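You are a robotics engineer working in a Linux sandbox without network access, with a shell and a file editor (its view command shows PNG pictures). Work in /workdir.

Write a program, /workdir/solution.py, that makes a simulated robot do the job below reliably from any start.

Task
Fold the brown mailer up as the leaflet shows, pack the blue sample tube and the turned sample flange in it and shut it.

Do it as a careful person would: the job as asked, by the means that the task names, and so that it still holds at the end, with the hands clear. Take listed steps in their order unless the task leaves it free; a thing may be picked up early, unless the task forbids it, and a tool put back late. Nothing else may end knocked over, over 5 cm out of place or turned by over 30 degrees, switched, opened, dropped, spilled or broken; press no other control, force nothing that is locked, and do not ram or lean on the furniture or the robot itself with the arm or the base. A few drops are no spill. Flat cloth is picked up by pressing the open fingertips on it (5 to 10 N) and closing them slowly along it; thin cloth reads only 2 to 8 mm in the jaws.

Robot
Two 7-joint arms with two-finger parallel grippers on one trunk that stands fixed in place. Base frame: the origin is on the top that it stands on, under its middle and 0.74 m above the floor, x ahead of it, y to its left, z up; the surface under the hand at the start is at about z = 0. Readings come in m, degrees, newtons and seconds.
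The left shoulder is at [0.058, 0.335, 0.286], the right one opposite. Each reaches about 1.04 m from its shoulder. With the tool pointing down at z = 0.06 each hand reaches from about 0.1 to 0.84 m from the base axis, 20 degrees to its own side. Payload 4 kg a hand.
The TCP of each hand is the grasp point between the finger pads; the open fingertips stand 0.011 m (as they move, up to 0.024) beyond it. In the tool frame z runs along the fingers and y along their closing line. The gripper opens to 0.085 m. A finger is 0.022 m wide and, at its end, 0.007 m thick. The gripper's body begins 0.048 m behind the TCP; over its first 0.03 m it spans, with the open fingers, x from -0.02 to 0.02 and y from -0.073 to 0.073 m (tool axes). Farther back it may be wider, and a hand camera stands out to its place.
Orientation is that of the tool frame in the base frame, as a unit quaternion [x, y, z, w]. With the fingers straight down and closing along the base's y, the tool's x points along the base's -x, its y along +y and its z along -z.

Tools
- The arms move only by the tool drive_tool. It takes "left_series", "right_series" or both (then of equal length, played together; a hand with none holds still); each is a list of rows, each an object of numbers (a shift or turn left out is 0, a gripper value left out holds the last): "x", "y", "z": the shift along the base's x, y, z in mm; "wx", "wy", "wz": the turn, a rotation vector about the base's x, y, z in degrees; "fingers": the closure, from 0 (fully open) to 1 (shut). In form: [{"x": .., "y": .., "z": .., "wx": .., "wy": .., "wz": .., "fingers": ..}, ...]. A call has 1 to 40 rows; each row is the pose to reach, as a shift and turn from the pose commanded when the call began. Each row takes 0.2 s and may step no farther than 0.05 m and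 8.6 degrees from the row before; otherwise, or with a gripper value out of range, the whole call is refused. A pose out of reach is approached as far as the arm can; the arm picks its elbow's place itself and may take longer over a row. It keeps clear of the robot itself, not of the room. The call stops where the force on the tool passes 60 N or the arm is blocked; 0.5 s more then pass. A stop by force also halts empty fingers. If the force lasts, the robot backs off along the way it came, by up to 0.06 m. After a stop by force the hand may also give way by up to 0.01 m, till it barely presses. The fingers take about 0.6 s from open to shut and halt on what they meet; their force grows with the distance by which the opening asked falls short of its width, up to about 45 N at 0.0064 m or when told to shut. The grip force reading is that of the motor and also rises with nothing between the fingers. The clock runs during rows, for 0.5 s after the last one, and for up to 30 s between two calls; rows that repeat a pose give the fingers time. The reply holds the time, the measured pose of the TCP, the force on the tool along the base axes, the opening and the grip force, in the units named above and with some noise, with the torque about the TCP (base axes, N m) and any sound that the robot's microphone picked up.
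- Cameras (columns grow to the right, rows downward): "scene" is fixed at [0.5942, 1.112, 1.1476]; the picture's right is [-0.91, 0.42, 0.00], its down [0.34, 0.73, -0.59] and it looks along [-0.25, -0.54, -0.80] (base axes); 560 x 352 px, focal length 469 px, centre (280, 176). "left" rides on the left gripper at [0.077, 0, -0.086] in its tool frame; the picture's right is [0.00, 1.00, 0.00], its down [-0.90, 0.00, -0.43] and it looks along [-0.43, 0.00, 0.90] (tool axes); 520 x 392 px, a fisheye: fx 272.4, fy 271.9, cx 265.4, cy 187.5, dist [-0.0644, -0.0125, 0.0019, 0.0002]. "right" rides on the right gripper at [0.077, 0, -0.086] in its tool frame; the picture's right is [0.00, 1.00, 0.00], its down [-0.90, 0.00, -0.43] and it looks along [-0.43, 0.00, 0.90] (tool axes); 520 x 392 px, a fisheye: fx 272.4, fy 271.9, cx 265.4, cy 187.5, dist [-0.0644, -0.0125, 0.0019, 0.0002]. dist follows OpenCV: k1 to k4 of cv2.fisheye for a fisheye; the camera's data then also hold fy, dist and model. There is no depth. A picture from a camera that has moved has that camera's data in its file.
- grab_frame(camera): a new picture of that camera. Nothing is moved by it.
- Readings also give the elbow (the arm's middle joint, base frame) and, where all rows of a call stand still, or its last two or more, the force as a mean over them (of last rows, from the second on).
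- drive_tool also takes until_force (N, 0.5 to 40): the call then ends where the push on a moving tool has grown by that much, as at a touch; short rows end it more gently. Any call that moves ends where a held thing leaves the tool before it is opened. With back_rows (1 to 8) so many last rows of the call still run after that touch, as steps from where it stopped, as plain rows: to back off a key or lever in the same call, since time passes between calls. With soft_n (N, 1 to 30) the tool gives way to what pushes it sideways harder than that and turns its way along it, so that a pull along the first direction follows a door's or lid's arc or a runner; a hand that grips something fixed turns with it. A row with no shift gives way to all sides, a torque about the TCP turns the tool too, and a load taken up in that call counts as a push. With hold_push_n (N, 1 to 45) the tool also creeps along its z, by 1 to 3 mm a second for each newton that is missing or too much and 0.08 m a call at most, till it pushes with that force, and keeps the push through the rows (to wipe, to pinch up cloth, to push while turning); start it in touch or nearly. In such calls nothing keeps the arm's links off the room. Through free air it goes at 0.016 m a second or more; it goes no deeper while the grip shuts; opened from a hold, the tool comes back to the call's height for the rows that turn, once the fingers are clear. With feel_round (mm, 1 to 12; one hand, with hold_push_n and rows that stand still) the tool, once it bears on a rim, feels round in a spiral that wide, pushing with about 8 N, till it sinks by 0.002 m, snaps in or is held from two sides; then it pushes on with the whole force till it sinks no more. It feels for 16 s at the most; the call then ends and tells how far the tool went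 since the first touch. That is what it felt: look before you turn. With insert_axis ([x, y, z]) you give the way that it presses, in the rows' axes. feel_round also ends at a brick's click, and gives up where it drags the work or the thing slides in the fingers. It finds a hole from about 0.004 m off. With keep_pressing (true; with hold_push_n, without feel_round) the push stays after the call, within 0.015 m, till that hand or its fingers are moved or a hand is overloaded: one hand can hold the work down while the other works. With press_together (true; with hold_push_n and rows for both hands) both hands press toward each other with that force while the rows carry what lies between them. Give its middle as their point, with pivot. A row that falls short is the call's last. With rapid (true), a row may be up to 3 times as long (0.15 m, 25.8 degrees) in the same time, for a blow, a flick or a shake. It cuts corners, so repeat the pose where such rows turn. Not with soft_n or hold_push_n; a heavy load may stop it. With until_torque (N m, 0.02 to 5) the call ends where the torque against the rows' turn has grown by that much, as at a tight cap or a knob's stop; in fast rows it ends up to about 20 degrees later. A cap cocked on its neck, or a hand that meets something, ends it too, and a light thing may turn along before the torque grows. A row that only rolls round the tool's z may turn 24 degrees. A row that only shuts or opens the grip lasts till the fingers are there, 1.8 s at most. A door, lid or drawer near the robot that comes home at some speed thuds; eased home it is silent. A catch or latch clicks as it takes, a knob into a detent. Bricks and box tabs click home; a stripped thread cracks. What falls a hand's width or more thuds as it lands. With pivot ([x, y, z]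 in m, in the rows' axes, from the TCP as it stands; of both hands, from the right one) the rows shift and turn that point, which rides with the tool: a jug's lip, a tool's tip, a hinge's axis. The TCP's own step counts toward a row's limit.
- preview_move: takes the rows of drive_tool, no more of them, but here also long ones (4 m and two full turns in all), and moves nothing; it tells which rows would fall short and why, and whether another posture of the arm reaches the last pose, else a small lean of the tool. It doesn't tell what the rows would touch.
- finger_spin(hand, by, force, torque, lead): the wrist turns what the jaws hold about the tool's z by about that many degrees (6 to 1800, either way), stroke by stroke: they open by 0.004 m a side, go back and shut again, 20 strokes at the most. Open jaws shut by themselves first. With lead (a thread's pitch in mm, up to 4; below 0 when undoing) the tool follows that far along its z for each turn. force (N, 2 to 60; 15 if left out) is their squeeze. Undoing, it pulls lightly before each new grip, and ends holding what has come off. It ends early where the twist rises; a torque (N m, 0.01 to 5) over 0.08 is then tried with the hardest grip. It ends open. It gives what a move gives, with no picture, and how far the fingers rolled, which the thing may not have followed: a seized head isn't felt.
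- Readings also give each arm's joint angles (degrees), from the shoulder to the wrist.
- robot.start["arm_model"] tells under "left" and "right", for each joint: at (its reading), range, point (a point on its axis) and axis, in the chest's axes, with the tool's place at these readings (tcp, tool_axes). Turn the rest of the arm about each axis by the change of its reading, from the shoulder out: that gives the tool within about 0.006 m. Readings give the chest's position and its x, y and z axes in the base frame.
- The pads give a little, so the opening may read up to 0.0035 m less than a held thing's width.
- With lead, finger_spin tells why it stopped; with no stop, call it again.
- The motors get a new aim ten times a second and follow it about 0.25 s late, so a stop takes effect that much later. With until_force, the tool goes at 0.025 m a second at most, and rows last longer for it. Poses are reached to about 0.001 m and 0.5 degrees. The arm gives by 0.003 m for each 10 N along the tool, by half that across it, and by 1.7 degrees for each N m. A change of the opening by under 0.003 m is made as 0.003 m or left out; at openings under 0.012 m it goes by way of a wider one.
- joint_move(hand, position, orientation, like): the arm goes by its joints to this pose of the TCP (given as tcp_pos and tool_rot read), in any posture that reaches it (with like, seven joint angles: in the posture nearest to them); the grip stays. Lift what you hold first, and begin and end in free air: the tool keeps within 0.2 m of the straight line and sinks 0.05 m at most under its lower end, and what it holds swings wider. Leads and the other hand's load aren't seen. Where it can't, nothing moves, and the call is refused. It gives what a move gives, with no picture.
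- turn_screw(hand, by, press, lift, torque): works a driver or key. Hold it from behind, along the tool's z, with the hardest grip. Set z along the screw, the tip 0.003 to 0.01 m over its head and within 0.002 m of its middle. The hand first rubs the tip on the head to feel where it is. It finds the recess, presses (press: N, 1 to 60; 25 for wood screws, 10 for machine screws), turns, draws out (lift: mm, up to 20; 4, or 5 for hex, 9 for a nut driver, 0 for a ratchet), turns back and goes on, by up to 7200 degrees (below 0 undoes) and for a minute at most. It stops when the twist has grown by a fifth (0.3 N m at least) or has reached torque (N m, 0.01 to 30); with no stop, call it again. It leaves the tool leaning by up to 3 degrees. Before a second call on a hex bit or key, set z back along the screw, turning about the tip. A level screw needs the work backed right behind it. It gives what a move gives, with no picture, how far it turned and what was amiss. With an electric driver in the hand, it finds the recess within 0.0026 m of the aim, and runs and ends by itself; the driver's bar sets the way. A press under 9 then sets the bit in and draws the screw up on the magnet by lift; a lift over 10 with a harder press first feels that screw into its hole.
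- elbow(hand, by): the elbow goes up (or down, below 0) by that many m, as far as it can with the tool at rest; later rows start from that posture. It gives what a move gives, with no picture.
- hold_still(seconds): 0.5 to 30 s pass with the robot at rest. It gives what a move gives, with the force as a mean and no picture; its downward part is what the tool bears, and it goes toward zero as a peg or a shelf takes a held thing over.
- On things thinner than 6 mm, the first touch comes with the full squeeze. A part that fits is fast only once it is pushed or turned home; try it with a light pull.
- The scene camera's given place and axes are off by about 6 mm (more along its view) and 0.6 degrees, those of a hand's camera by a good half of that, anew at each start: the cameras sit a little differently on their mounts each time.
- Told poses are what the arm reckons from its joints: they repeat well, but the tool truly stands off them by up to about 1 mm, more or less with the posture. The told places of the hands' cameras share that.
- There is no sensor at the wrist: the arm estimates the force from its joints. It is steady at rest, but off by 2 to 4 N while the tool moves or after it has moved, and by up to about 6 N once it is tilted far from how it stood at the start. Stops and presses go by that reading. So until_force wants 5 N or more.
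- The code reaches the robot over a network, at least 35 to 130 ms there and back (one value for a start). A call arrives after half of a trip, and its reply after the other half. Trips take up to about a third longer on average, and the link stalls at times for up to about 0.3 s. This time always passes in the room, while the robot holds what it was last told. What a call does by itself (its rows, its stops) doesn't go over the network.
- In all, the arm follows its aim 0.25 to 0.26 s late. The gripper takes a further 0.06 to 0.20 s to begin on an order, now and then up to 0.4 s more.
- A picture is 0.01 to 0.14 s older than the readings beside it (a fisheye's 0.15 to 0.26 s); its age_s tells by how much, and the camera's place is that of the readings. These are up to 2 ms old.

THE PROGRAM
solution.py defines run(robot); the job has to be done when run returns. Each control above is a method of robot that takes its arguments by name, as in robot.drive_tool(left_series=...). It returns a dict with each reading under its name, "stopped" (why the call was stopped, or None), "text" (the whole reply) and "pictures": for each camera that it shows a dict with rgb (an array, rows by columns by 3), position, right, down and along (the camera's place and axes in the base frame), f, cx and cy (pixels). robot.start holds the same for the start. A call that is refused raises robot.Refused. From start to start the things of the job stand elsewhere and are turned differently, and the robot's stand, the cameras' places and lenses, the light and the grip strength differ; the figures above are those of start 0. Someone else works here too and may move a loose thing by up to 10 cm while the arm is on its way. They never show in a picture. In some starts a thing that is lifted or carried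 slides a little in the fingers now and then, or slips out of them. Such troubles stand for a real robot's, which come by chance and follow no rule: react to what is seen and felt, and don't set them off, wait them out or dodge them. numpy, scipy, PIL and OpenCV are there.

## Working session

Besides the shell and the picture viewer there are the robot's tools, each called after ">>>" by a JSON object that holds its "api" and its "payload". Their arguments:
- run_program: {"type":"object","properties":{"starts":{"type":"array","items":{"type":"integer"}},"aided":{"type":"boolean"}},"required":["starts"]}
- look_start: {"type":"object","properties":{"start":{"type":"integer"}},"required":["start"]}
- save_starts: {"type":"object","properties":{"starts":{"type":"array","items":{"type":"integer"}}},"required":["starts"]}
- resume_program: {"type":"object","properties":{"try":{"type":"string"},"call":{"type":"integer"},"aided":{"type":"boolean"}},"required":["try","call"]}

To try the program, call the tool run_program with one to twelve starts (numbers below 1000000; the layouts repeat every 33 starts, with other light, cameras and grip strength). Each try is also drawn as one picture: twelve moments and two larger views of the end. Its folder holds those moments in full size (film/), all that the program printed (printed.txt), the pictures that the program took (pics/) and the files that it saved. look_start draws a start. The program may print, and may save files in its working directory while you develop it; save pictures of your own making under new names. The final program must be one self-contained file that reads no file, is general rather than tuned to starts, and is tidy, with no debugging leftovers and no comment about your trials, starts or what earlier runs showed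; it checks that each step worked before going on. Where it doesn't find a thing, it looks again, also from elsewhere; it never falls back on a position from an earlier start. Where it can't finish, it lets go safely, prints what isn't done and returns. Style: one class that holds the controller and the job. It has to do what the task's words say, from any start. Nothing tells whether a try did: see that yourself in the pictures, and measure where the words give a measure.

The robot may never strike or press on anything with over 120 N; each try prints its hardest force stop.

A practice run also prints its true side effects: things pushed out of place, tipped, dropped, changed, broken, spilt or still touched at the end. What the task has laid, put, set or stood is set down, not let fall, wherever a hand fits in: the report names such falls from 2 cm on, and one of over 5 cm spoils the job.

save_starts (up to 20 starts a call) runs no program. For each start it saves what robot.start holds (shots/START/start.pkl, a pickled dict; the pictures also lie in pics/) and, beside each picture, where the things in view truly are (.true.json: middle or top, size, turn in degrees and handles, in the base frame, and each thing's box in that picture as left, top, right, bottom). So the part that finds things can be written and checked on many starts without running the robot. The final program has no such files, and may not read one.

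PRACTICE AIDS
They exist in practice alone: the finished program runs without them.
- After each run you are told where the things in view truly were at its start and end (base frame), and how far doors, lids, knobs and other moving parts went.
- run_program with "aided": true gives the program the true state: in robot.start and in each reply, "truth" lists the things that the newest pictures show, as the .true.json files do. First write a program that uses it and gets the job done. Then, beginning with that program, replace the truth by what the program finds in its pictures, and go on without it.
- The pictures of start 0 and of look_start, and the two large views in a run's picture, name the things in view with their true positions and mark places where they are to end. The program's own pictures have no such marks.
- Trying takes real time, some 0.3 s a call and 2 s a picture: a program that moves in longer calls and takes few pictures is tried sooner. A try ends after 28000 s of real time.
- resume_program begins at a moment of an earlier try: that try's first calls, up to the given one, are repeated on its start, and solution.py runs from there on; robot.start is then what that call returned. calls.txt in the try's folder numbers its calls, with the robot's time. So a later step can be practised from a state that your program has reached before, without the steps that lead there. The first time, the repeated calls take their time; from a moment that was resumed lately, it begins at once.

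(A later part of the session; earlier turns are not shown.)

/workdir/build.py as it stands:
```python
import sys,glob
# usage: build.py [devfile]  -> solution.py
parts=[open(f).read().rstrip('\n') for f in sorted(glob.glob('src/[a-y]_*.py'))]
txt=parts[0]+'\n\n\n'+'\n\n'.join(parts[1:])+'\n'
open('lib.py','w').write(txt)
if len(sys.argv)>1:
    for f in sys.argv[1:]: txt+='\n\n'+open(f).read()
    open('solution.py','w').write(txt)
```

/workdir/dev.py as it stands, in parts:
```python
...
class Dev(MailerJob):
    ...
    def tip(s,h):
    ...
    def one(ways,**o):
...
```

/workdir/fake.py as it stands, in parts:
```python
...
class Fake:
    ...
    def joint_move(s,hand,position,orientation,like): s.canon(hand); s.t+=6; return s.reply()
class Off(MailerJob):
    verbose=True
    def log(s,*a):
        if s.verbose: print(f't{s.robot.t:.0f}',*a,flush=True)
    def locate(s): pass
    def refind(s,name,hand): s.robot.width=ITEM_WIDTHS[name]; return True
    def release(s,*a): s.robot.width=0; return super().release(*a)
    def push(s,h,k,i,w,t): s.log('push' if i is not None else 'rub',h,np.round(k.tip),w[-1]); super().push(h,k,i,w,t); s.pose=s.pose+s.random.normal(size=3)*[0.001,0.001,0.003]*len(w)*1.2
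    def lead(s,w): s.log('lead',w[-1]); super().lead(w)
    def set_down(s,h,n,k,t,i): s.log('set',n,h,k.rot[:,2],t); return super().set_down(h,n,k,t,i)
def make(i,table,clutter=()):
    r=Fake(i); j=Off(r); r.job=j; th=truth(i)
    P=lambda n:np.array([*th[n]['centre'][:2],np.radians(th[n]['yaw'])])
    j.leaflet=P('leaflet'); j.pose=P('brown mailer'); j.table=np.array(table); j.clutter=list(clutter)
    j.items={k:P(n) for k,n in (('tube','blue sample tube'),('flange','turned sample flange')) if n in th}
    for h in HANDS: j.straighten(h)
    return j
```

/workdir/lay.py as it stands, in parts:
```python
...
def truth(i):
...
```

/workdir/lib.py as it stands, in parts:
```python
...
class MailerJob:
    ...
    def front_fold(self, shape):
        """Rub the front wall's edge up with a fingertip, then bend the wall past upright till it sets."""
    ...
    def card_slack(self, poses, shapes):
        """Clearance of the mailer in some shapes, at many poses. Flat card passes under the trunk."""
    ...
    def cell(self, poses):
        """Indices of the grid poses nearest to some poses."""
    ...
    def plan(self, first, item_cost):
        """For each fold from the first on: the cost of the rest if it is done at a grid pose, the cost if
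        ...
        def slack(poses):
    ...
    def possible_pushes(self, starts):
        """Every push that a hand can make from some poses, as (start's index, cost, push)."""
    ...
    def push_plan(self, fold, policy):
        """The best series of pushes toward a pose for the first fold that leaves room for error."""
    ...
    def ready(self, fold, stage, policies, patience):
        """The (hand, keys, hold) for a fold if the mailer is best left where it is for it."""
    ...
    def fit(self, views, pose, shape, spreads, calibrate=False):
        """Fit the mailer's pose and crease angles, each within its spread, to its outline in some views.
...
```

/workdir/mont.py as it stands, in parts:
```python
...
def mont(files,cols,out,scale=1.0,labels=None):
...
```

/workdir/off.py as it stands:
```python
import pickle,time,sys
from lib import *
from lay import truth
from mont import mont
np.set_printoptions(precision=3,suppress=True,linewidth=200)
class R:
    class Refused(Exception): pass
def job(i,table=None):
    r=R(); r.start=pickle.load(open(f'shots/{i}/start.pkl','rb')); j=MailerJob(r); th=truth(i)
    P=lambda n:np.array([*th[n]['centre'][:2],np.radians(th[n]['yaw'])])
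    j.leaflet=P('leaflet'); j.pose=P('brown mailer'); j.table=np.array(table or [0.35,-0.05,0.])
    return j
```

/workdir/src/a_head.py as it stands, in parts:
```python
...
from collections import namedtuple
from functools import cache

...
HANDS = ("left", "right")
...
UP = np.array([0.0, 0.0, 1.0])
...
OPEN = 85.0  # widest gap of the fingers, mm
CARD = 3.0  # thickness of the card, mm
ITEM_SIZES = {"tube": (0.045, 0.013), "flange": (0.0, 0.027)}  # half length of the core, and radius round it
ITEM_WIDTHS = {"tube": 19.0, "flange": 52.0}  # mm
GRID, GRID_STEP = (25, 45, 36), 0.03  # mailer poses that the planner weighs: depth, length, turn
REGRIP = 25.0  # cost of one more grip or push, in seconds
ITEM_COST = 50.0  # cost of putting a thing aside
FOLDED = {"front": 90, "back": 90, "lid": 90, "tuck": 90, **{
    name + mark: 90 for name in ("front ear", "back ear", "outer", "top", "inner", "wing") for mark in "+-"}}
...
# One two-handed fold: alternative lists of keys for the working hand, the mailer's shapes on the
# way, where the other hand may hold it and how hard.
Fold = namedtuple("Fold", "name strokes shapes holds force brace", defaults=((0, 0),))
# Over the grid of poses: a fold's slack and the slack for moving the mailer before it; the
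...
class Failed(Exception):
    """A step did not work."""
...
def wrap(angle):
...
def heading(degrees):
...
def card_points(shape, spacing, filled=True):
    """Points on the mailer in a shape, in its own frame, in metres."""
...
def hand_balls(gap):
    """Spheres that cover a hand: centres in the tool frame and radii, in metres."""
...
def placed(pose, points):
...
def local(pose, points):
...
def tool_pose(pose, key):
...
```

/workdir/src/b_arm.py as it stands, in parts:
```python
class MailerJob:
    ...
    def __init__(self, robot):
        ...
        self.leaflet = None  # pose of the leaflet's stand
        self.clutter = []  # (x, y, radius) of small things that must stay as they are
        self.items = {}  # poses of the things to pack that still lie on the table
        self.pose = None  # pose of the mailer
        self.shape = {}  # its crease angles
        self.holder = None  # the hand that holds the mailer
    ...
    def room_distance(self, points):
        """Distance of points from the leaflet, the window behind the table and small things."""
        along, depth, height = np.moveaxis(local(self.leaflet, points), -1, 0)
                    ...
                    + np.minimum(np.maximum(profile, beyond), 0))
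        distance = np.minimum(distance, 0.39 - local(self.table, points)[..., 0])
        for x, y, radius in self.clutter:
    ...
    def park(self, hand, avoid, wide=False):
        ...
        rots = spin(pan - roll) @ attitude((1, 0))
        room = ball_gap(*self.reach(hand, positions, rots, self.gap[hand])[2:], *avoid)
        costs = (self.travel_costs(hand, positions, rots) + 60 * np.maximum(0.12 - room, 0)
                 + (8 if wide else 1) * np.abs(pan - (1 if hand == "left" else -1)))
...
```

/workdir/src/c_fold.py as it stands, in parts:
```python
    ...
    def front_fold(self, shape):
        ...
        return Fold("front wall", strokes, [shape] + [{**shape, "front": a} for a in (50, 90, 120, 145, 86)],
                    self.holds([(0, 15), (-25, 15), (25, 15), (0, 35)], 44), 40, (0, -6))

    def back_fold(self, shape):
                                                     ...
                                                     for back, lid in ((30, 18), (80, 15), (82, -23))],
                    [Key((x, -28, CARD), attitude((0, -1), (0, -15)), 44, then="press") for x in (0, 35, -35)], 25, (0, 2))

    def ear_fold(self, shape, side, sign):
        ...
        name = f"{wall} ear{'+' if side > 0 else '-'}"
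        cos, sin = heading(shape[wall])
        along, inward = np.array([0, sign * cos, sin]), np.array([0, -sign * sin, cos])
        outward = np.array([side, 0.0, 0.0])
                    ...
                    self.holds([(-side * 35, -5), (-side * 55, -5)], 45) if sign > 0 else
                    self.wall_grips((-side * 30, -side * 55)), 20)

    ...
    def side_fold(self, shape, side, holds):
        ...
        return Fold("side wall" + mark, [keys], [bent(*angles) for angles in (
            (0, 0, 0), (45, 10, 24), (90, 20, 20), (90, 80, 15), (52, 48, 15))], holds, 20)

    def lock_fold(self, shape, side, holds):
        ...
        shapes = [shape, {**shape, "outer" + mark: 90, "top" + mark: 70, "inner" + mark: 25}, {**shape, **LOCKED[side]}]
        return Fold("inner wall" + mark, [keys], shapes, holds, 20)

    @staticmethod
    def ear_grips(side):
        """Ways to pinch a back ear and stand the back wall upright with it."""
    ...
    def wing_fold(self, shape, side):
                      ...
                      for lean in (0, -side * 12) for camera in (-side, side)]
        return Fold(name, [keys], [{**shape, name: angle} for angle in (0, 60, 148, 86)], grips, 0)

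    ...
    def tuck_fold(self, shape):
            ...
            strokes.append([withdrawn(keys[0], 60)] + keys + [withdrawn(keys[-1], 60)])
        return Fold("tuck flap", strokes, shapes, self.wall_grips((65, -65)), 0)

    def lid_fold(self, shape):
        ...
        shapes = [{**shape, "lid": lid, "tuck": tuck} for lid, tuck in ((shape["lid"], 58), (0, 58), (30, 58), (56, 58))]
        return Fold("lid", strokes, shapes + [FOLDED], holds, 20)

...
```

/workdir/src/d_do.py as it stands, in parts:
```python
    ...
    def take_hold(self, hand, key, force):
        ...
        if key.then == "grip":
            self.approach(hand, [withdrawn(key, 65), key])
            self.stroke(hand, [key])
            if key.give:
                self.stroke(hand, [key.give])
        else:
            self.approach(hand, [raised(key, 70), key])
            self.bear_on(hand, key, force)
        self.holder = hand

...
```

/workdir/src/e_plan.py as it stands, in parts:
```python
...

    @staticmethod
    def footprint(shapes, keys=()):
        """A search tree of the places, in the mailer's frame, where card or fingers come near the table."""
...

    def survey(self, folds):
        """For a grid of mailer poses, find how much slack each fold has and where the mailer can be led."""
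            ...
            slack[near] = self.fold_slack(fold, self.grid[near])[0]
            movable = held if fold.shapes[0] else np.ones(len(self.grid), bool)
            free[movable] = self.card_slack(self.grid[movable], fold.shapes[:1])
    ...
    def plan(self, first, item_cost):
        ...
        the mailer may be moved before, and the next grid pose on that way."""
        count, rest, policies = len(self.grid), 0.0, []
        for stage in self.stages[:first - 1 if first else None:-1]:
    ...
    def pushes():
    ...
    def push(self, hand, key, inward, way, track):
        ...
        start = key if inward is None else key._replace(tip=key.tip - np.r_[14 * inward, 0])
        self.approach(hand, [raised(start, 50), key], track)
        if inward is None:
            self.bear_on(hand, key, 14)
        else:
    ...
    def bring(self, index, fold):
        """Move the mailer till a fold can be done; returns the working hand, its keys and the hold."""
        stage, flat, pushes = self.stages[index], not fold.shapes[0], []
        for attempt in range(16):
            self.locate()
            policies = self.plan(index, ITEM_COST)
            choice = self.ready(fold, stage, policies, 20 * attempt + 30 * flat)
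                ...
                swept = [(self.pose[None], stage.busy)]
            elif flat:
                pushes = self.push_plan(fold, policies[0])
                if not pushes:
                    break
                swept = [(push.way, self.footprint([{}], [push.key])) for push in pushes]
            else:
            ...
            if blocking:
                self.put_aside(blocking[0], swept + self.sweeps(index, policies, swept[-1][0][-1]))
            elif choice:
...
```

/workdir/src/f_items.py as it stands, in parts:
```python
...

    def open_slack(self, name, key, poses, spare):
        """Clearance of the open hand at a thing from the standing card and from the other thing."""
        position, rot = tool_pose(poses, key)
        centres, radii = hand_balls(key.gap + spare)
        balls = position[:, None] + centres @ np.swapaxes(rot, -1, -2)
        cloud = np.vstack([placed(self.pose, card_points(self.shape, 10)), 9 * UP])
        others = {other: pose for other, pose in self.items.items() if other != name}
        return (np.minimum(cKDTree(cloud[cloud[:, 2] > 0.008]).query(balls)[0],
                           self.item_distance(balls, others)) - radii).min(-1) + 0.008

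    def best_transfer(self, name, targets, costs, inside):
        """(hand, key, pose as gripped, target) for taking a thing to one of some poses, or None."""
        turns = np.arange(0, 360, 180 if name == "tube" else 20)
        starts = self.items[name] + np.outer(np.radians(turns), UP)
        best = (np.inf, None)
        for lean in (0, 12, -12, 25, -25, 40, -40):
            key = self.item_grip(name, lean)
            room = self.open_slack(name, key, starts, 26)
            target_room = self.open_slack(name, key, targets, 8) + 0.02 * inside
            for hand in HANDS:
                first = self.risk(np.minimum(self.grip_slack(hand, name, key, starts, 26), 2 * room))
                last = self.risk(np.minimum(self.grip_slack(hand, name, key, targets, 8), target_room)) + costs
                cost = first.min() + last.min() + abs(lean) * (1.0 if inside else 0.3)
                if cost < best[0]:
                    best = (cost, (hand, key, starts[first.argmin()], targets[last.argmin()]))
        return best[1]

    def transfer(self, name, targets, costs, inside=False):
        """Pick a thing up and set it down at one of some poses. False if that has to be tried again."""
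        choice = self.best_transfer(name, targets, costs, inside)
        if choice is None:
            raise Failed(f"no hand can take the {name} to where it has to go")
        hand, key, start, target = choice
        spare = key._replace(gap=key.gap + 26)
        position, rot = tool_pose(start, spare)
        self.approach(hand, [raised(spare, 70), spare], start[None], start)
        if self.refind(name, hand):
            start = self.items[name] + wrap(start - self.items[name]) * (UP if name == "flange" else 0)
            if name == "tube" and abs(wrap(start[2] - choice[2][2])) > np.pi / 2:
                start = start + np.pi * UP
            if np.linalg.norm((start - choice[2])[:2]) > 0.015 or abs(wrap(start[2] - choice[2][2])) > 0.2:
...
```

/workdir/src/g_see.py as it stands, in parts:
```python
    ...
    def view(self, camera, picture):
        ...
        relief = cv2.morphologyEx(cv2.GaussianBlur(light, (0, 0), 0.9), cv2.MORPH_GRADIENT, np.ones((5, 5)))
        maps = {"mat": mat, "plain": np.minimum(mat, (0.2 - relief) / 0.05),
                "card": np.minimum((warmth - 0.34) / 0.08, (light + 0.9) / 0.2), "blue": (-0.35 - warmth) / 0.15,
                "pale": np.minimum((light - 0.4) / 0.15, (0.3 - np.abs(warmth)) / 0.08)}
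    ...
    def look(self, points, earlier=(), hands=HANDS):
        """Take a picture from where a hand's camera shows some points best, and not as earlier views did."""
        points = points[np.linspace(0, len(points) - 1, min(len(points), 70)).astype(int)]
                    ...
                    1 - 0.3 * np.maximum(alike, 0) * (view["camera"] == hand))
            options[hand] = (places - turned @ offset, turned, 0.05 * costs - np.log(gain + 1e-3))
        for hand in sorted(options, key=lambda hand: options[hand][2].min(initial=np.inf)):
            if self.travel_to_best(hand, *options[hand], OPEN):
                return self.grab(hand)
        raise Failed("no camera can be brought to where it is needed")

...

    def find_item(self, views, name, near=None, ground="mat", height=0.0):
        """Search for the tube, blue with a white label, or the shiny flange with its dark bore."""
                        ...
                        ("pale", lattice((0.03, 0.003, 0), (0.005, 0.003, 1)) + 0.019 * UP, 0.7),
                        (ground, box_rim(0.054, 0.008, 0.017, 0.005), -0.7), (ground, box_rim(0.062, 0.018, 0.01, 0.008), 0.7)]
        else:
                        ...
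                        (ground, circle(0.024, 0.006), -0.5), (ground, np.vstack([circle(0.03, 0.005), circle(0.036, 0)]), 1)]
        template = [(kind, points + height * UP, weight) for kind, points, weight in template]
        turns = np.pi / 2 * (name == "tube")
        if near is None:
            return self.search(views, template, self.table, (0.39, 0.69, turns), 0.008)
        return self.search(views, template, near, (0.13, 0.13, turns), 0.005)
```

View /workdir/v/m.png

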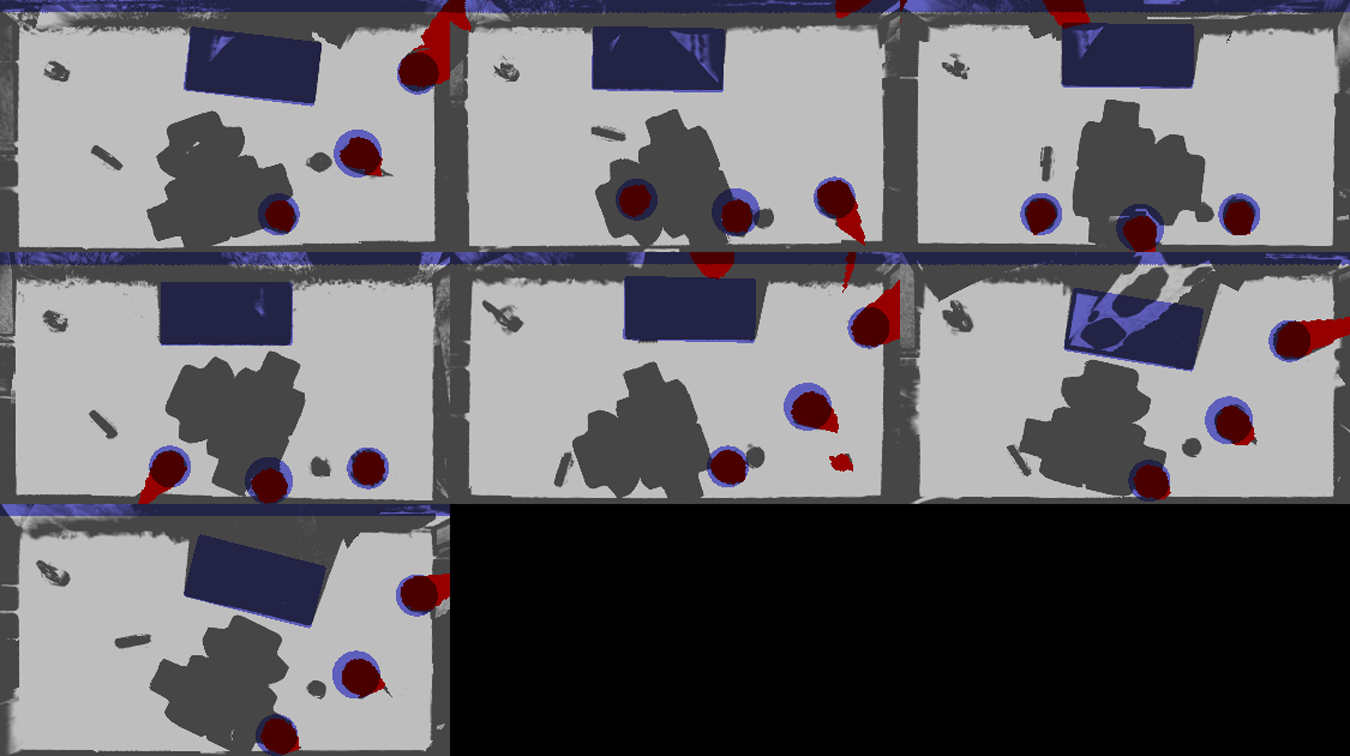

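```bash
cd /workdir && free -m | head -2; nproc; cat > /tmp/e.py <<'EOF'
from sub import *
# clutter raster
sub('src/b_arm.py','self.clutter = []  # (x, y, radius) of small things that must stay as they are','self.clutter = np.ones(TABLE_CELLS.shape[:2])  # over the table: distance from things that are not of the job')
sub('src/a_head.py','REGRIP =','TABLE_CELLS = np.moveaxis(np.mgrid[-50:51, -80:81, 0:1][..., 0], 0, -1) / 100  # a map of the table, in its frame\nREGRIP =')
cut('src/b_arm.py','''        distance = np.minimum(distance, 0.39 - local''','''    @staticmethod
    def post_distance''','''        x, y, _ = np.moveaxis(local(self.table, points), -1, 0)
        small = self.clutter[np.clip(x * 100 + 50.5, 0, 100).astype(int), np.clip(y * 100 + 80.5, 0, 160).astype(int)]
        return np.minimum.reduce([distance, 0.39 - x, np.maximum(0.33 - x, height - 0.1),
                                  np.hypot(small, np.maximum(height - 0.075, 0)) - 0.01])

''')
sub('src/b_arm.py','from the leaflet, the window behind the table and small things','from the leaflet, the window and rail behind the table, and small things')
# look returns None when nothing is gained
sub('src/g_see.py','''            options[hand] = (places - turned @ offset, turned, 0.05 * costs - np.log(gain + 1e-3))''','''            costs[gain < 0.02] = np.inf
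            options[hand] = (places - turned @ offset, turned, 0.05 * costs - np.log(gain + 1e-3))''')
sub('src/g_see.py','''                return self.grab(hand)
        raise Failed("no camera can be brought to where it is needed")''','''                return [self.grab(hand)]
        return []''')
sub('src/g_see.py','''        """Take a picture from where a hand's camera shows some points best, and not as earlier views did."""''','''        """A view from where a hand's camera shows some points best, and not as earlier views did.

        It comes in a list, which is empty if no camera can show them.
        """''')
sub('src/g_see.py','''        maps = {"mat": mat, "plain": np.minimum(mat, (0.2 - relief) / 0.05),
                "card": np.minimum((warmth - 0.34) / 0.08, (light + 0.9) / 0.2), "blue": (-0.35 - warmth) / 0.15,''','''        card = np.minimum((warmth - 0.34) / 0.08, (light + 0.9) / 0.2)
        maps = {"mat": mat, "plain": np.minimum(mat, (0.2 - relief) / 0.05), "card": card,
                "ground": np.maximum(mat, card), "blue": (-0.35 - warmth) / 0.15,''')
sub('src/g_see.py','''    def find_item(self, views, name, near=None, ground="mat", height=0.0):''','''    def find_item(self, views, name, near=None, span=0.13):''')
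sub('src/g_see.py','(ground,','("ground",',0)
sub('src/g_see.py','''        template = [(kind, points + height * UP, weight) for kind, points, weight in template]
''','')
sub('src/g_see.py','(0.13, 0.13, turns), 0.005)','(span, span, turns), 0.005)')
sub('src/a_head.py','''"name strokes shapes holds force brace", defaults=((0, 0),))''','''"name strokes shapes holds force least brace", defaults=((0, 0),))''')
sub('src/a_head.py','''way, where the other hand may hold it and how hard.''','''way, where the other hand may hold it and how hard, and the least angles that creases must keep.''')
f='src/c_fold.py'
sub(f,'44), 40, (0, -6))','44), 40, {"front": 68}, (0, -6))')
sub(f,'for x in (0, 35, -35)], 25, (0, 2))','for x in (0, 35, -35)], 25,\n                    {"back": 68}, (0, 2))')
sub(f,'self.wall_grips((-side * 30, -side * 55)), 20)','self.wall_grips((-side * 30, -side * 55)), 20, {name: 62})')
sub(f,'''        cos, sin = heading(shape[wall])
        along, inward''','''        cos, sin = heading(shape[wall] if sign > 0 else 88)
        along, inward''')
sub(f,'(52, 48, 15))], holds, 20)','(52, 48, 15))], holds, 20,\n                    {"outer" + mark: 35, "top" + mark: 25})')
sub(f,'shapes, holds, 20)\n\n    @staticmethod\n    def ear_grips','shapes, holds, 20,\n                    {"outer" + mark: 82, "top" + mark: 70, "inner" + mark: 70})\n\n    @staticmethod\n    def ear_grips')
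sub(f,'grips, 0)','grips, 0, {name: 72})')
sub(f,'self.wall_grips((65, -65)), 0)','self.wall_grips((65, -65)), 0, {"tuck": 42})')
sub(f,'shapes + [FOLDED], holds, 20)','shapes + [FOLDED], holds, 20, {"lid": 84, "tuck": 80})')
f='src/e_plan.py'
sub(f,'def survey(self, folds):','def chart(self, folds):')
sub(f,'movable = held if fold.shapes[0] else np.ones(len(self.grid), bool)','movable = held if self.stages else np.ones(len(self.grid), bool)')
sub(f,'not fold.shapes[0], []','index == 0, []')
sub(f,'''            self.locate()
            policies''','''            policies''')
sub(f,'''            elif flat:
                self.push(*pushes[0])
            else:
                self.lead(swept[0][0])
''','''            else:
                self.attempt(*((self.push, *pushes[0]) if flat else (self.lead, swept[0][0])))
                self.locate()
''')
sub(f,'self.put_aside(blocking[0], swept','self.attempt(self.put_aside, blocking[0], swept')
sub('src/d_do.py','''            self.approach(hand, [withdrawn(key, 65), key])
            self.stroke''','''            self.approach(hand, [withdrawn(key, 65), key])
            self.glance(hand)
            self.stroke''')
sub('src/d_do.py','''            self.approach(hand, [raised(key, 70), key])
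''','''            self.approach(hand, [raised(key, 70), key])
            self.glance(hand)
''')
sub('src/e_plan.py','''        self.approach(hand, [raised(start, 50), key], track)
''','''        self.approach(hand, [raised(start, 50), key], track)
        self.glance(hand)
''')
open('src/d_do.py','a').write('''

    def attempt(self, action, *arguments):
        """Do something that may be tried again; if it fails, let go and draw the hands clear."""
        try:
            action(*arguments)
            return True
        except Failed as trouble:
            print(f"Trouble: {trouble}.")
            self.back_off()
            return False

    def back_off(self):
        """Open what the fingers pinch and draw the hands back out of the work, the holding one last."""
        hands, self.holder = sorted(HANDS, key=lambda hand: hand == self.holder), None
        for hand in hands:
            position, rot = self.aim[hand] = self.measured(hand)
            if position[2] < 0.26:
                if self.gap[hand] < self.opening(hand) - 0.7:
                    self.move(hand, gap=min(self.opening(hand) + 25, OPEN))
                self.move(hand, position - np.clip(0.17 - position[2], 0.06, 0.12) * rot[:, 2], pace=0.015)
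''')
open('src/h_find.py','w').write('''    def survey(self):
        """Look at all of the table, calibrate the cameras on the blank and find everything."""
        views = [self.view(camera, picture) for camera, picture in self.robot.start["pictures"].items()]
        self.table = self.find_table(views)[0]
        self.leaflet = self.find_leaflet(views)[0]
        for hand in HANDS:
            self.move(hand, np.maximum(self.aim[hand][0], [-9, -9, 0.33]))
            self.straighten(hand)
        cells = placed(self.table, lattice((0.3, 0.66, 0), (0.03, 0.03, 1)))
        cells = cells[(self.room_distance(cells) > 0.02) & (self.trunk_distance(cells) > 0.03)]
        for _ in range(5):
            unseen = cells[~self.shown(views, cells, 0.003)]
            if len(unseen) > 0.03 * len(cells):
                views += self.look(unseen)
        views.append(self.grab("scene"))
        self.table = self.find_table(views)[0]
        self.leaflet = self.find_leaflet(views)[0]
        self.pose, score = self.find_mailer(views)
        if score < 0.4:
            raise Failed("the mailer is not to be found")
        close = []
        for hand in HANDS * 3:
            close += self.look(placed(self.pose, card_points({}, 20, filled=False)), close, [hand])
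        close.append(self.grab("scene"))
        self.pose = self.fit(close, self.find_mailer(close, self.pose)[0], {}, {}, calibrate=True)[0]
        views = [self.remounted(view, self.mounts[view["camera"]]) for view in views + close]
        self.leaflet = self.find_leaflet(views)[0]
        for name in ITEM_SIZES:
            self.refind(name, self.find_item(views, name)[0])
        self.map_clutter(views)

    @staticmethod
    def shown(views, points, grain):
        """Which points some view shows with pixels no coarser than a length."""
        return np.any([(sampled(view["seen"], project(view, points)) > 0.9)
                       & (np.linalg.norm(points - view["position"], axis=-1) < grain * view["f"]) for view in views], axis=0)

    def map_clutter(self, views):
        """Keep away from wherever no view shows the bare mat, unless it is something known that is there."""
        points = placed(self.table, TABLE_CELLS)
        bare = np.max([sampled(view["plain"], project(view, points)) * self.shown([view], points, 0.0035)
                       for view in views], axis=0) > 0.2
        known = np.minimum.reduce([
            cKDTree(placed(self.pose, card_points({}, 8))).query(points)[0], self.item_distance(points),
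            self.room_distance(points), self.trunk_distance(points) - 0.04, self.table_margin(points) - 0.01]) < 0.03
        blobs, _ = ndimage.label(ndimage.binary_closing(~bare & ~known))
        taken = (blobs > 0) & (np.bincount(blobs.ravel())[blobs] > 3)
        if taken.any():
            self.clutter = ndimage.distance_transform_edt(~taken) / 100

    def refind(self, name, near, views=()):
        """Measure a thing that should be near a pose from close by; look further and further till it is found."""
        views = list(views)
        for span in (0.03, 0.03, 0.13, 0.13, None, None, None, None):
            if views:
                pose, score = self.find_item(views, name, near if span else None, span)
                near = pose if score > 0.4 else near
                if score > 0.5 and self.shown(views, pose * [1, 1, 0], 0.0017):
                    self.items[name] = pose
                    return
            around = placed(near, lattice((span or 0.3, span or 0.3, 0), [(span or 0.3) / 4] * 3))
            views += self.look(around[self.table_margin(around) > -0.03], views)
        raise Failed(f"the {name} is not to be found")

    def glance(self, hand):
        pass

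    def locate(self, creases=()):
        pass
''')
cut('src/f_items.py','    def open_slack',None,'''    def open_slack(self, name, key, poses, spare):
        """Clearance of the open hand at a thing from the standing card and from the other thing."""
        position, rot = tool_pose(poses, key)
        centres, radii = hand_balls(key.gap + spare)
        balls = position[:, None] + centres @ np.swapaxes(rot, -1, -2)
        return (self.near_distance(name, balls) - radii).min(-1) + 0.008

    def near_distance(self, name, points):
        """Distance of points from the standing card and from the thing that is not the named one."""
        cloud = np.vstack([placed(self.pose, card_points(self.shape, 6)), 9 * UP])
        others = {other: pose for other, pose in self.items.items() if other != name}
        return np.minimum(cKDTree(cloud[cloud[:, 2] > 0.008]).query(points)[0], self.item_distance(points, others))

    def best_transfer(self, name, targets, costs):
        """(hand, key, pose as gripped, target) for taking a thing to one of some poses, or None."""
        turns = np.arange(0, 360, 180 if name == "tube" else 20)
        starts = self.items[name] + np.outer(np.radians(turns), UP)
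        best = (np.inf, None)
        for lean in (0, 12, -12, 25, -25, 40, -40):
            key = self.item_grip(name, lean)
            room = self.open_slack(name, key, starts, SPARE)
            target_room = self.open_slack(name, key, targets, 8)
            for hand in HANDS:
                first = self.risk(np.minimum(self.grip_slack(hand, name, key, starts, SPARE), 2 * room + 0.008))
                last = self.risk(np.minimum(self.grip_slack(hand, name, key, targets, 8), 2 * target_room)) + costs
                cost = first.min() + last.min() + 0.5 * abs(lean)
                if cost < best[0]:
                    best = (cost, (hand, key, starts[first.argmin()], targets[last.argmin()]))
        return best[1]

    def transfer(self, name, hand, key, start, target):
        """Pick a thing up and set it down at a pose."""
        spare = key._replace(gap=key.gap + SPARE)
        self.approach(hand, [raised(spare, 70), spare], start[None], start)
        self.refind(name, start, [self.grab(hand)])
        error = self.items[name] - start
        error[2] = wrap(2 * error[2]) / 2 * (name == "tube")
        if np.linalg.norm(error * [1, 1, 0.1]) > 0.015:
            raise Failed(f"the {name} is not where it was")
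        start = start + error
        self.travel(hand, *tool_pose(start, raised(spare, 35)), spare.gap)
        position, rot = tool_pose(start, key)
        self.drive({hand: [(*tool_pose(start, spare), spare.gap, 0.01), (position, rot, key.gap + 4, 0.006)]})
        self.move(hand, gap=key.gap - 8)
        half, radius = ITEM_SIZES[name]
        body = np.outer(np.linspace(-half, half, 5), [1, 0, 0]) + 0.01 * UP
        self.load = hand, (placed(start, body) - position) @ rot, np.full(5, radius)
        del self.items[name]
        try:
            self.move(hand, position + 0.012 * UP, pace=0.006)
            self.check_load(hand, name)
            self.move(hand, position + self.headroom(start) / 1000 * UP, pace=0.02)
            self.set_down(hand, name, key, target)
        except Failed:
            if not self.attempt_return(hand, name, key, start):
                self.load = None
                self.back_off()
                self.refind(name, np.r_[self.aim[hand][0][:2], start[2]])
            raise

    def attempt_return(self, hand, name, key, pose):
        """Put a thing that is still in the fingers back where it was; False if it is not."""
        try:
            self.check_load(hand, name)
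            self.set_down(hand, name, key, pose)
            return True
        except Failed:
            return False

    def check_load(self, hand, name):
        if abs(self.opening(hand) - ITEM_WIDTHS[name] + 1) > 5:
            raise Failed(f"the {name} is not in the fingers")

    def in_mailer(self, pose):
        return (np.abs(local(self.pose, pose * [1, 1, 0])[:2]) < [0.09, 0.055]).all()

    def headroom(self, pose):
        """How many mm a thing is lifted over a pose before it is carried."""
        return 85 if self.in_mailer(pose) else 30

    def set_down(self, hand, name, key, target):
        position, rot = tool_pose(target, key)
        position = position + self.in_mailer(target) * CARD / 1000 * UP
        self.approach(hand, [raised(key._replace(gap=self.gap[hand]), self.headroom(target)), key], target[None], target)
        self.check_load(hand, name)
        self.move(hand, position + 0.012 * UP, pace=0.015)
        self.check_load(hand, name)
        self.move(hand, position - 0.0015 * UP, pace=0.004)
        self.items[name], self.load = target, None
        self.move(hand, gap=key.gap + 8)
        self.move(hand, self.aim[hand][0] + 0.09 * UP, pace=0.02)
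        self.move(hand, gap=OPEN)
        self.refind(name, target, [self.grab(hand)])

    def free_spots(self, name, swept):
        """Poses on the table where a thing can wait, and the cost of each: less away from the mailer's way."""
        spots = self.grid.reshape(*GRID, 3)[:, :, ::3].reshape(-1, 3)
        middles = spots * [1, 1, 0]
        others = {other: pose for other, pose in self.items.items() if other != name}
        reach = sum(ITEM_SIZES[name])
        room = np.minimum.reduce([self.table_margin(middles), self.room_distance(middles) - 0.02,
                                  self.trunk_distance(middles) - 0.03, self.item_distance(middles, others) - 0.03]) - reach
        nearness = np.full(len(spots), np.inf)
        for poses, footprint in [(self.pose[None], self.footprint([self.shape]))] + swept:
            cloud = np.vstack(placed(poses, np.pad(footprint.data[::3], ((0, 0), (0, 1)))))
            distance = cKDTree(cloud).query(middles, distance_upper_bound=0.2)[0] - reach
            room = np.minimum(room, distance - 0.01) if nearness[0] == np.inf else room
            nearness = np.minimum(nearness, np.minimum(distance, 0.2))
        good = (room > 0.03) & (nearness > min(0.04, nearness[room > 0.03].max(initial=0) - 0.01))
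        costs = (60 * np.linalg.norm(spots[:, :2] - self.items[name][:2], axis=1)
                 + 400 * np.maximum(0.12 - nearness, 0) + 400 * np.maximum(0.08 - room, 0))
        return spots[good], costs[good]

    def put_aside(self, name, swept):
        """Set a thing down on a free spot of the table that the mailer will not come near."""
        choice = self.best_transfer(name, *self.free_spots(name, swept))
        if choice is None:
            raise Failed(f"no hand can take the {name} out of the way")
        self.transfer(name, *choice)

    def put_in(self, name):
        """Lay the tube aslant in one half of the mailer, or the flange beside it. A thing that no hand
        can take there is first laid where the other hand reaches it."""
        if name == "tube":
            places = np.array([(0.028 * side, 0, np.radians(slant + flip))
                               for side in (1, -1) for slant in (35, -35) for flip in (0, 180)])
        else:
            places = lattice((0.032, 0.024, 0), (0.004, 0.004, 1))
            places = np.vstack([places + np.pi / 2 * UP, places - np.pi / 2 * UP])
        targets = composed(self.pose, places)
        half, radius = ITEM_SIZES[name]
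        room = self.near_distance(name, placed(targets, np.outer([-half, 0, half], [1, 0, 0]) + 0.01 * UP)).min(-1) - radius
        choice = self.best_transfer(name, targets, self.risk(3 * room + 0.003))
        if choice is None:
            spots, costs = self.free_spots(name, [])
            choice = self.best_transfer(name, spots, costs + 400 * np.linalg.norm(spots[:, :2] - self.pose[:2], axis=1))
        if choice is None:
            raise Failed(f"no hand can take the {name} to the mailer")
        self.transfer(name, *choice)
''')
sub('src/a_head.py','GRID, GRID_STEP','SPARE = 26.0  # how much wider than a thing the fingers open to take it, mm\nGRID, GRID_STEP')
open('src/j_job.py','w').write('''    # ---- The job

    def fold_makers(self):
        """For each fold, in the leaflet's order: a function from the mailer's shape to the fold."""
        wall = self.wall_grips((-40, -65))
        return [self.front_fold, self.back_fold,
                *(partial(self.ear_fold, side=side, sign=sign) for sign in (-1, 1) for side in (1, -1)),
                partial(self.side_fold, side=-1, holds=self.holds([(45, -5), (62, -5)], 45)),
                partial(self.lock_fold, side=-1, holds=self.ear_grips(1)),
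                partial(self.side_fold, side=1, holds=wall), partial(self.lock_fold, side=1, holds=wall),
                partial(self.wing_fold, side=1), partial(self.wing_fold, side=-1), self.tuck_fold, self.lid_fold]

    def make_fold(self, index, maker):
        """Do a fold, again if need be, till the cameras show that it holds."""
        for _ in range(3):
            fold = maker(self.shape)
            if fold.name.startswith("inner wall") and self.shape["front"] < 82:
                self.bring(index, fold)
                self.attempt(self.lead, np.array([self.pose, self.pose]))
                self.locate()
            self.attempt(self.perform, fold, *self.bring(index, fold))
            self.locate(fold.least)
            if all(self.shape[name] > least for name, least in fold.least.items()):
                return
        raise Failed(f"the {fold.name} does not stay folded")

    def pack(self, name):
        """Put a thing into the mailer, again if need be, till it has been set down there."""
        for _ in range(6):
            done = self.attempt(self.put_in, name)
            self.locate()
            if done and self.in_mailer(self.items[name]):
                return
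        raise Failed(f"the {name} cannot be put into the mailer")

    def work(self):
        self.survey()
        makers, folds = self.fold_makers(), []
        for maker in makers:
            folds.append(maker(folds[-1].shapes[-1] if folds else {}))
        self.chart(folds)
        for index, maker in enumerate(makers[:-1]):
            self.make_fold(index, maker)
        self.bring(len(folds) - 1, self.lid_fold(self.shape))
        for name in ITEM_SIZES:
            self.pack(name)
        self.items = {}
        self.make_fold(len(folds) - 1, self.lid_fold)
''')
sub('src/a_head.py','import cache','import cache, partial')
sub('src/b_arm.py','self.shape = {}  # its crease angles','self.shape = dict.fromkeys(FOLDED, 0.0)  # its crease angles')
EOF
python /tmp/e.py; python build.py
cat > /tmp/e.py <<'EOF'
from sub import *
cut('fake.py','class Off(',None,'''class Off(MailerJob):
    verbose=True
    def log(s,*a):
        if s.verbose: print(f't{s.robot.t:.0f} c{time.process_time():.0f}',*a,flush=True)
    def survey(s): pass
    def grab(s,c):
        if c=='scene': return None
        p,R=s.aim[c]; return {'axes':R@s.eye[c][1],'camera':c}
    def locate(s,creases=()):
        V=[]
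        for _ in range(2 if creases else 1): V+=s.look(placed(s.pose,card_points(s.shape,20,False)),V)
        if not V: s.log('NO VIEW')
    def refind(s,name,near,views=()): s.items.setdefault(name,near)
    def check_load(s,*a): pass
    def feel_edge(s,*a): pass
    def bear_on(s,hand,key,force): s.move(hand,tool_pose(s.pose,key)[0])
    def opening(s,h): return max(3,s.gap[h])
    def back_off(s): s.log('BACK OFF'); super().back_off()
    def perform(s,f,w,k,h): s.log(f.name,w,'slack %.3f'%s.fold_slack(f,s.pose[None])[0][0]); super().perform(f,w,k,h)
    def push(s,h,k,i,w,t): s.log('push' if i is not None else 'rub',h,np.round(k.tip),w[-1]); super().push(h,k,i,w,t); s.pose=s.pose+s.random.normal(size=3)*[0.001,0.001,0.003]*len(w)*1.2
    def lead(s,w): s.log('lead',w[-1]); super().lead(w)
    def transfer(s,n,h,k,a,t): s.log('set',n,h,k.rot[:,2],t,'in' if s.in_mailer(t) else '',L(local(s.pose,t*[1,1,0])*1000),round(np.degrees(wrap(t[2]-s.pose[2])))); return super().transfer(n,h,k,a,t)
L=lambda v:','.join(str(int(x)) for x in np.round(v))
def make(i,table=None):
    import json
    table=table or json.load(open('tables.json'))[str(i)]
    r=Fake(i); j=Off(r); r.job=j; th=truth(i)
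    P=lambda n:np.array([*th[n]['centre'][:2],np.radians(th[n]['yaw'])])
    j.leaflet=P('leaflet'); j.pose=P('brown mailer'); j.table=np.array(table)
    j.clutter=np.maximum(np.linalg.norm(TABLE_CELLS-[0.19,0.56,0],axis=-1)-0.04,0)
    j.items={k:P(n) for k,n in (('tube','blue sample tube'),('flange','turned sample flange')) if n in th}
    j.items.setdefault('tube',composed(j.table,np.array([-0.1,0.42,1.]))); j.items.setdefault('flange',composed(j.table,np.array([-0.25,-0.3,1.])))
    for h in HANDS: j.straighten(h)
    return j
if __name__=='__main__':
    import resource
    for i in map(int,sys.argv[1:]):
        j=make(i); t0=time.process_time(); print('=====',i)
        try: j.work(); out='OK'
        except Failed as e: out='FAILED '+str(e)
        print('RESULT',i,out,'t%.0f cpu%.0f'%(j.robot.t,time.process_time()-t0),'rss',resource.getrusage(0).ru_maxrss//1000,j.robot.warn[:3],flush=True)
''')
EOF
python /tmp/e.py; export OMP_NUM_THREADS=1; (timeout 500 python fake.py 20 > /tmp/o20.txt 2>&1 & timeout 500 python fake.py 0 > /tmp/o0.txt 2>&1; wait); cat /tmp/o20.txt /tmp/o0.txt
```

```text
               total        used        free      shared  buff/cache   available
Mem:            3984         312        3522          13         370        3672
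2
===== 20
t3 c35 set flange left [ 0.643 -0.    -0.766] [0.388 0.27  1.571]  -224,-294,0 -104
t40 c38 rub left [-32. -32.   3.] [ 0.196 -0.146 -2.897]
t55 c41 push left [ -50. -132.    0.] [ 0.222 -0.23  -3.171]
t70 c42 front wall left slack 0.014
t113 c42 lead [ 0.387 -0.33  -3.665]
t135 c43 back wall right slack 0.011
t191 c44 front ear+ left slack 0.027
t239 c44 lead [ 0.387 -0.33  -4.712]
t264 c47 front ear- right slack 0.017
t312 c48 back ear+ left slack 0.020
t353 c49 back ear- right slack 0.024
t483 c50 side wall- right slack 0.017
t549 c50 inner wall- right slack 0.029
t586 c51 side wall+ left slack 0.029
t651 c51 inner wall+ left slack 0.042
t692 c52 lead [ 0.327 -0.21  -7.679]
t740 c57 wing+ right slack 0.033
t775 c58 wing- left slack 0.034
t807 c59 lead [ 0.327 -0.21  -8.552]
t828 c60 tuck flap right slack 0.029
t867 c60 set tube right [-0.208 -0.    -0.978] [ 0.309 -0.231 -4.8  ] in 28,0,0 -145
t889 c62 set flange left [-0.208 -0.    -0.978] [  0.361  -0.207 -10.123] in -24,24,0 -90
t920 c63 lid right slack 0.026
RESULT 20 OK t971 cpu62 rss 3134 [(7, 'left', 4, 780), (8, 'left', 4, 812), (9, 'left', 6, 253)]
===== 0
RESULT 0 FAILED the mailer cannot be brought to where its front wall can be folded t0 cpu21 rss 228 []
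```

```bash
cd /workdir && cat > /tmp/e.py <<'EOF'
from sub import *
sub('src/b_arm.py','''        room = ball_gap(*self.reach(hand, positions, rots, self.gap[hand])[2:], *avoid)
''','''        balls, radii = self.reach(hand, positions, rots, self.gap[hand])[2:]
        distance, nearest = cKDTree(avoid[0]).query(balls)
        room = (distance - radii - avoid[1][nearest]).min(-1)
''')
EOF
python /tmp/e.py; python build.py; cat > t9.py <<'EOF'
from fake import *
i=int(sys.argv[1]); j=make(i); folds=[]
for m in j.fold_makers(): folds.append(m(folds[-1].shapes[-1] if folds else {}))
j.chart(folds); P=j.plan(0,ITEM_COST); ims=[]
def draw(val,lab):
    im=cv2.resize(val[::-1,::-1],None,fx=8,fy=8,interpolation=0); im=cv2.applyColorMap(np.clip(im,0,255).astype(np.uint8),cv2.COLORMAP_JET)
    Q=lambda p:tuple((np.array([22.5,12.5])*8-local(j.table,np.array([p[0],p[1],0]))[1::-1]/0.03*8).astype(int).tolist())
    for p in (*j.shoulder.values(),(0,0)): cv2.circle(im,Q(p),15,(255,255,255))
    cv2.polylines(im,[np.array([Q(p) for p in placed(j.leaflet,box_rim(.21,.0965,0,.02))])],True,(255,255,255))
    for p in placed(j.pose,card_points({},20,False)): cv2.circle(im,Q(p),1,(200,200,200))
    return im
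for f,s,p in zip(folds,j.stages,P):
    print(f.name,'cells>3mm',(s.slack>0.003).sum(),'>15',(s.slack>0.015).sum(),'>25',(s.slack>0.025).sum(),'free',(s.free>0.008).sum(),'here finite',np.isfinite(p.here).sum(),'min %.0f'%p.here.min(),'moved finite',np.isfinite(p.moved).sum())
    n=(s.slack.reshape(GRID)>0.008).sum(-1); ims.append(draw(np.where(n>0,60+n*10,0).astype(float),f.name))
mont(ims,4,'v/m.png',1,[f.name for f in folds]); print(P[0].moved[j.cell(j.pose)],j.card_slack(j.pose[None],[{}]))
EOF
python t9.py 0
```

```text
front wall cells>3mm 587 >15 243 >25 111 free 8889 here finite 544 min 198 moved finite 8897
back wall cells>3mm 241 >15 0 >25 0 free 5222 here finite 221 min 178 moved finite 5157
front ear+ cells>3mm 431 >15 275 >25 190 free 6113 here finite 391 min 149 moved finite 6100
front ear- cells>3mm 504 >15 314 >25 203 free 6150 here finite 460 min 125 moved finite 6144
back ear+ cells>3mm 550 >15 303 >25 82 free 6190 here finite 482 min 120 moved finite 6184
back ear- cells>3mm 483 >15 279 >25 52 free 6203 here finite 386 min 106 moved finite 6197
side wall- cells>3mm 354 >15 233 >25 0 free 6224 here finite 289 min 106 moved finite 6221
inner wall- cells>3mm 346 >15 191 >25 106 free 6993 here finite 325 min 85 moved finite 6983
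side wall+ cells>3mm 421 >15 298 >25 220 free 7418 here finite 404 min 63 moved finite 7374
inner wall+ cells>3mm 557 >15 366 >25 246 free 8348 here finite 530 min 63 moved finite 8286
wing+ cells>3mm 333 >15 186 >25 103 free 8734 here finite 280 min 48 moved finite 8625
wing- cells>3mm 403 >15 264 >25 185 free 8981 here finite 233 min 29 moved finite 8824
tuck flap cells>3mm 1738 >15 1089 >25 718 free 9211 here finite 1658 min 0 moved finite 8999
lid cells>3mm 385 >15 229 >25 82 free 8958 here finite 385 min 0 moved finite 8829
235.05372973893228 [0.04]
```

View /workdir/v/m.png

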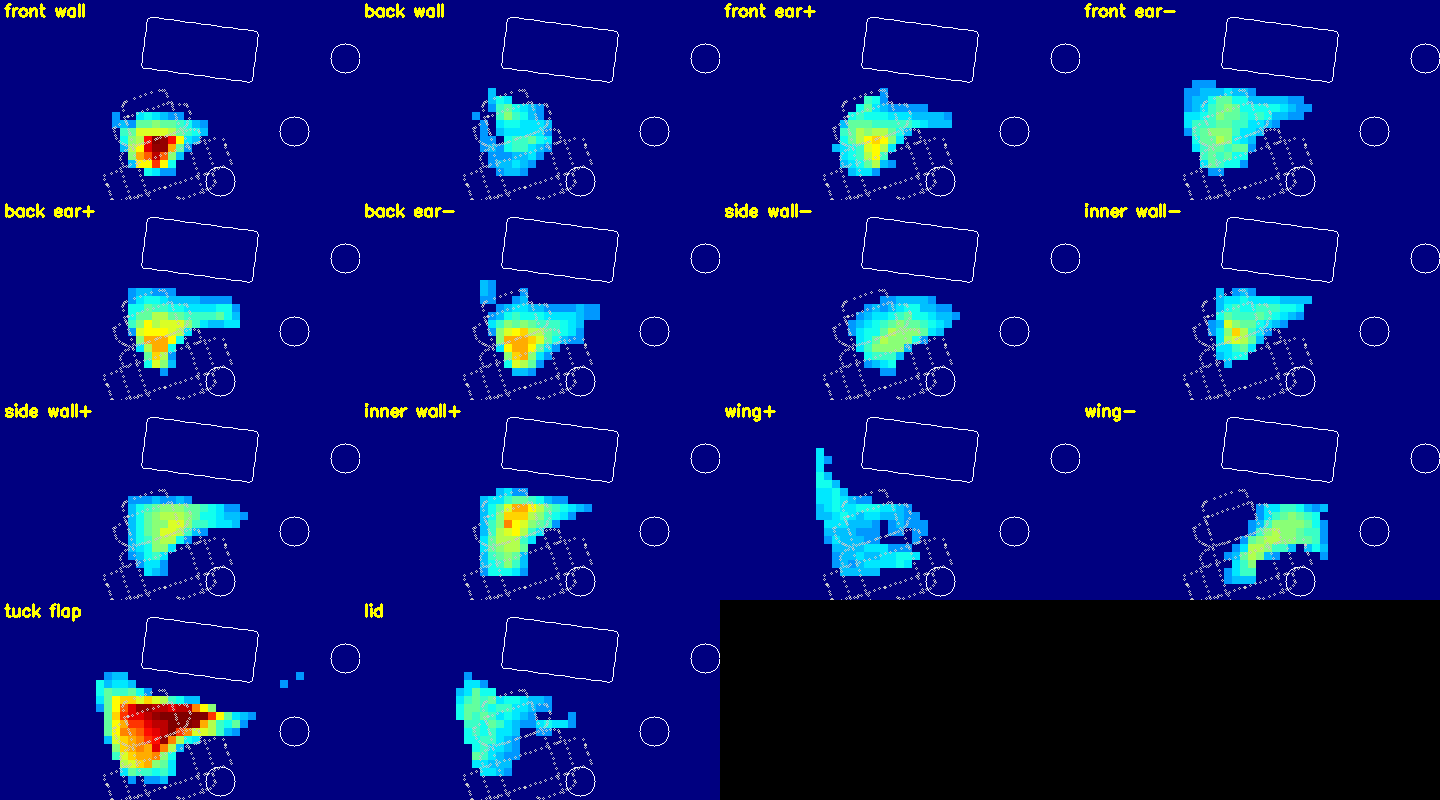

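```bash
cd /workdir && cat > t10.py <<'EOF'
from fake import *
i=int(sys.argv[1]); j=make(i); folds=[]
for m in j.fold_makers(): folds.append(m(folds[-1].shapes[-1] if folds else {}))
j.chart(folds); P=j.plan(0,ITEM_COST)
M=j.possible_pushes(j.pose[None]); print(len(M),j.pose)
f=j.front_fold(j.shape); print(j.fold_slack(f,j.pose[None])[0],j.ready(f,j.stages[0],P,30) is not None, P[0].here[j.cell(j.pose)],P[0].moved[j.cell(j.pose)])
for p in j.push_plan(f,P[0]): print(p.hand,p.key.tip,p.way[-1])
c=np.argsort(P[0].here)[:5]; print(j.grid[c],P[0].here[c], j.fold_slack(f,j.grid[c])[0], j.fold_slack(folds[0],j.grid[c])[0])
EOF
python t10.py 0
```

```text
28 [ 0.229  0.439 -2.025]
[0.] False inf 235.05372973893228
[[0.425 0.351 0.524]
 [0.404 0.33  0.524]
 [0.382 0.351 0.349]
 [0.382 0.351 0.175]
 [0.361 0.329 0.349]] [197.64  198.351 204.007 204.507 204.507] [0.018 0.014 0.03  0.034 0.03 ] [0.018 0.014 0.03  0.034 0.03 ]
```

```bash
cd /workdir && cat >> t10.py <<'EOF'
S=j.stages[0].slack.reshape(GRID); print([(k*10 if k<19 else k*10-360,int((S[...,k]>0.008).sum())) for k in range(36)])
for r,c,p in M: print(p.hand,p.key.tip.round() if hasattr(p.key.tip,'round') else np.round(p.key.tip),p.inward is None,len(p.way),p.way[-1],round(c),round(P[0].moved[j.cell(p.way[-1])]))
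EOF
python t10.py 0 | tail -30
```

```text
 [0.361 0.329 0.349]] [197.64  198.351 204.007 204.507 204.507] [0.018 0.014 0.03  0.034 0.03 ] [0.018 0.014 0.03  0.034 0.03 ]
[(0, 28), (10, 34), (20, 35), (30, 29), (40, 23), (50, 14), (60, 1), (70, 0), (80, 1), (90, 6), (100, 11), (110, 19), (120, 23), (130, 23), (140, 31), (150, 33), (160, 28), (170, 20), (180, 14), (-170, 9), (-160, 6), (-150, 4), (-140, 2), (-130, 0), (-120, 0), (-110, 0), (-100, 0), (-90, 0), (-80, 0), (-70, 0), (-60, 2), (-50, 8), (-40, 12), (-30, 14), (-20, 16), (-10, 21)]
right [156. 190.   0.] False 2 [ 0.232  0.446 -1.957] 26 235
right [156. 190.   0.] False 3 [ 0.235  0.452 -1.89 ] 27 235
right [204.  65.   0.] False 2 [ 0.224  0.446 -2.085] 26 235
right [204.  65.   0.] False 3 [ 0.219  0.453 -2.145] 30 235
left [-156.  190.    0.] False 2 [ 0.226  0.433 -2.092] 26 235
left [-156.  190.    0.] False 3 [ 0.222  0.427 -2.159] 27 235
left [-156.  190.    0.] False 4 [ 0.217  0.421 -2.226] 28 236
left [-156.  190.    0.] False 5 [ 0.213  0.415 -2.293] 29 236
left [-156.  190.    0.] False 6 [ 0.208  0.41  -2.36 ] 30 236
left [-156.  190.    0.] False 7 [ 0.202  0.405 -2.428] 31 236
left [-156.  190.    0.] False 8 [ 0.197  0.401 -2.495] 32 236
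left [-156.  190.    0.] False 9 [ 0.191  0.397 -2.562] 33 237
left [-156.  190.    0.] False 10 [ 0.184  0.393 -2.629] 34 237
left [-156.  190.    0.] False 11 [ 0.178  0.39  -2.696] 85 237
left [-156.  190.    0.] False 12 [ 0.171  0.387 -2.763] 88 240
left [-204.   65.    0.] False 2 [ 0.22   0.439 -1.964] 26 236
left [-45.  -0.   3.] True 2 [ 0.221  0.423 -2.025] 26 235
left [-45.  -0.   3.] True 3 [ 0.213  0.407 -2.025] 27 235
left [-32. -32.   3.] True 2 [ 0.235  0.422 -2.025] 26 235
left [-32. -32.   3.] True 3 [ 0.241  0.405 -2.025] 27 235
left [ -0. -45.   3.] True 2 [ 0.245  0.431 -2.025] 26 235
left [ -0. -45.   3.] True 3 [ 0.261  0.423 -2.025] 27 235
left [ 32. -32.   3.] True 2 [ 0.246  0.445 -2.025] 32 235
left [ 32. -32.   3.] True 3 [ 0.263  0.451 -2.025] 33 235
left [ 32. -32.   3.] True 4 [ 0.28   0.457 -2.025] 34 235
left [ 32. -32.   3.] True 5 [ 0.297  0.462 -2.025] 35 236
left [ 32. -32.   3.] True 6 [ 0.314  0.468 -2.025] 36 235
left [-32.  32.   3.] True 2 [ 0.212  0.433 -2.025] 26 235
```

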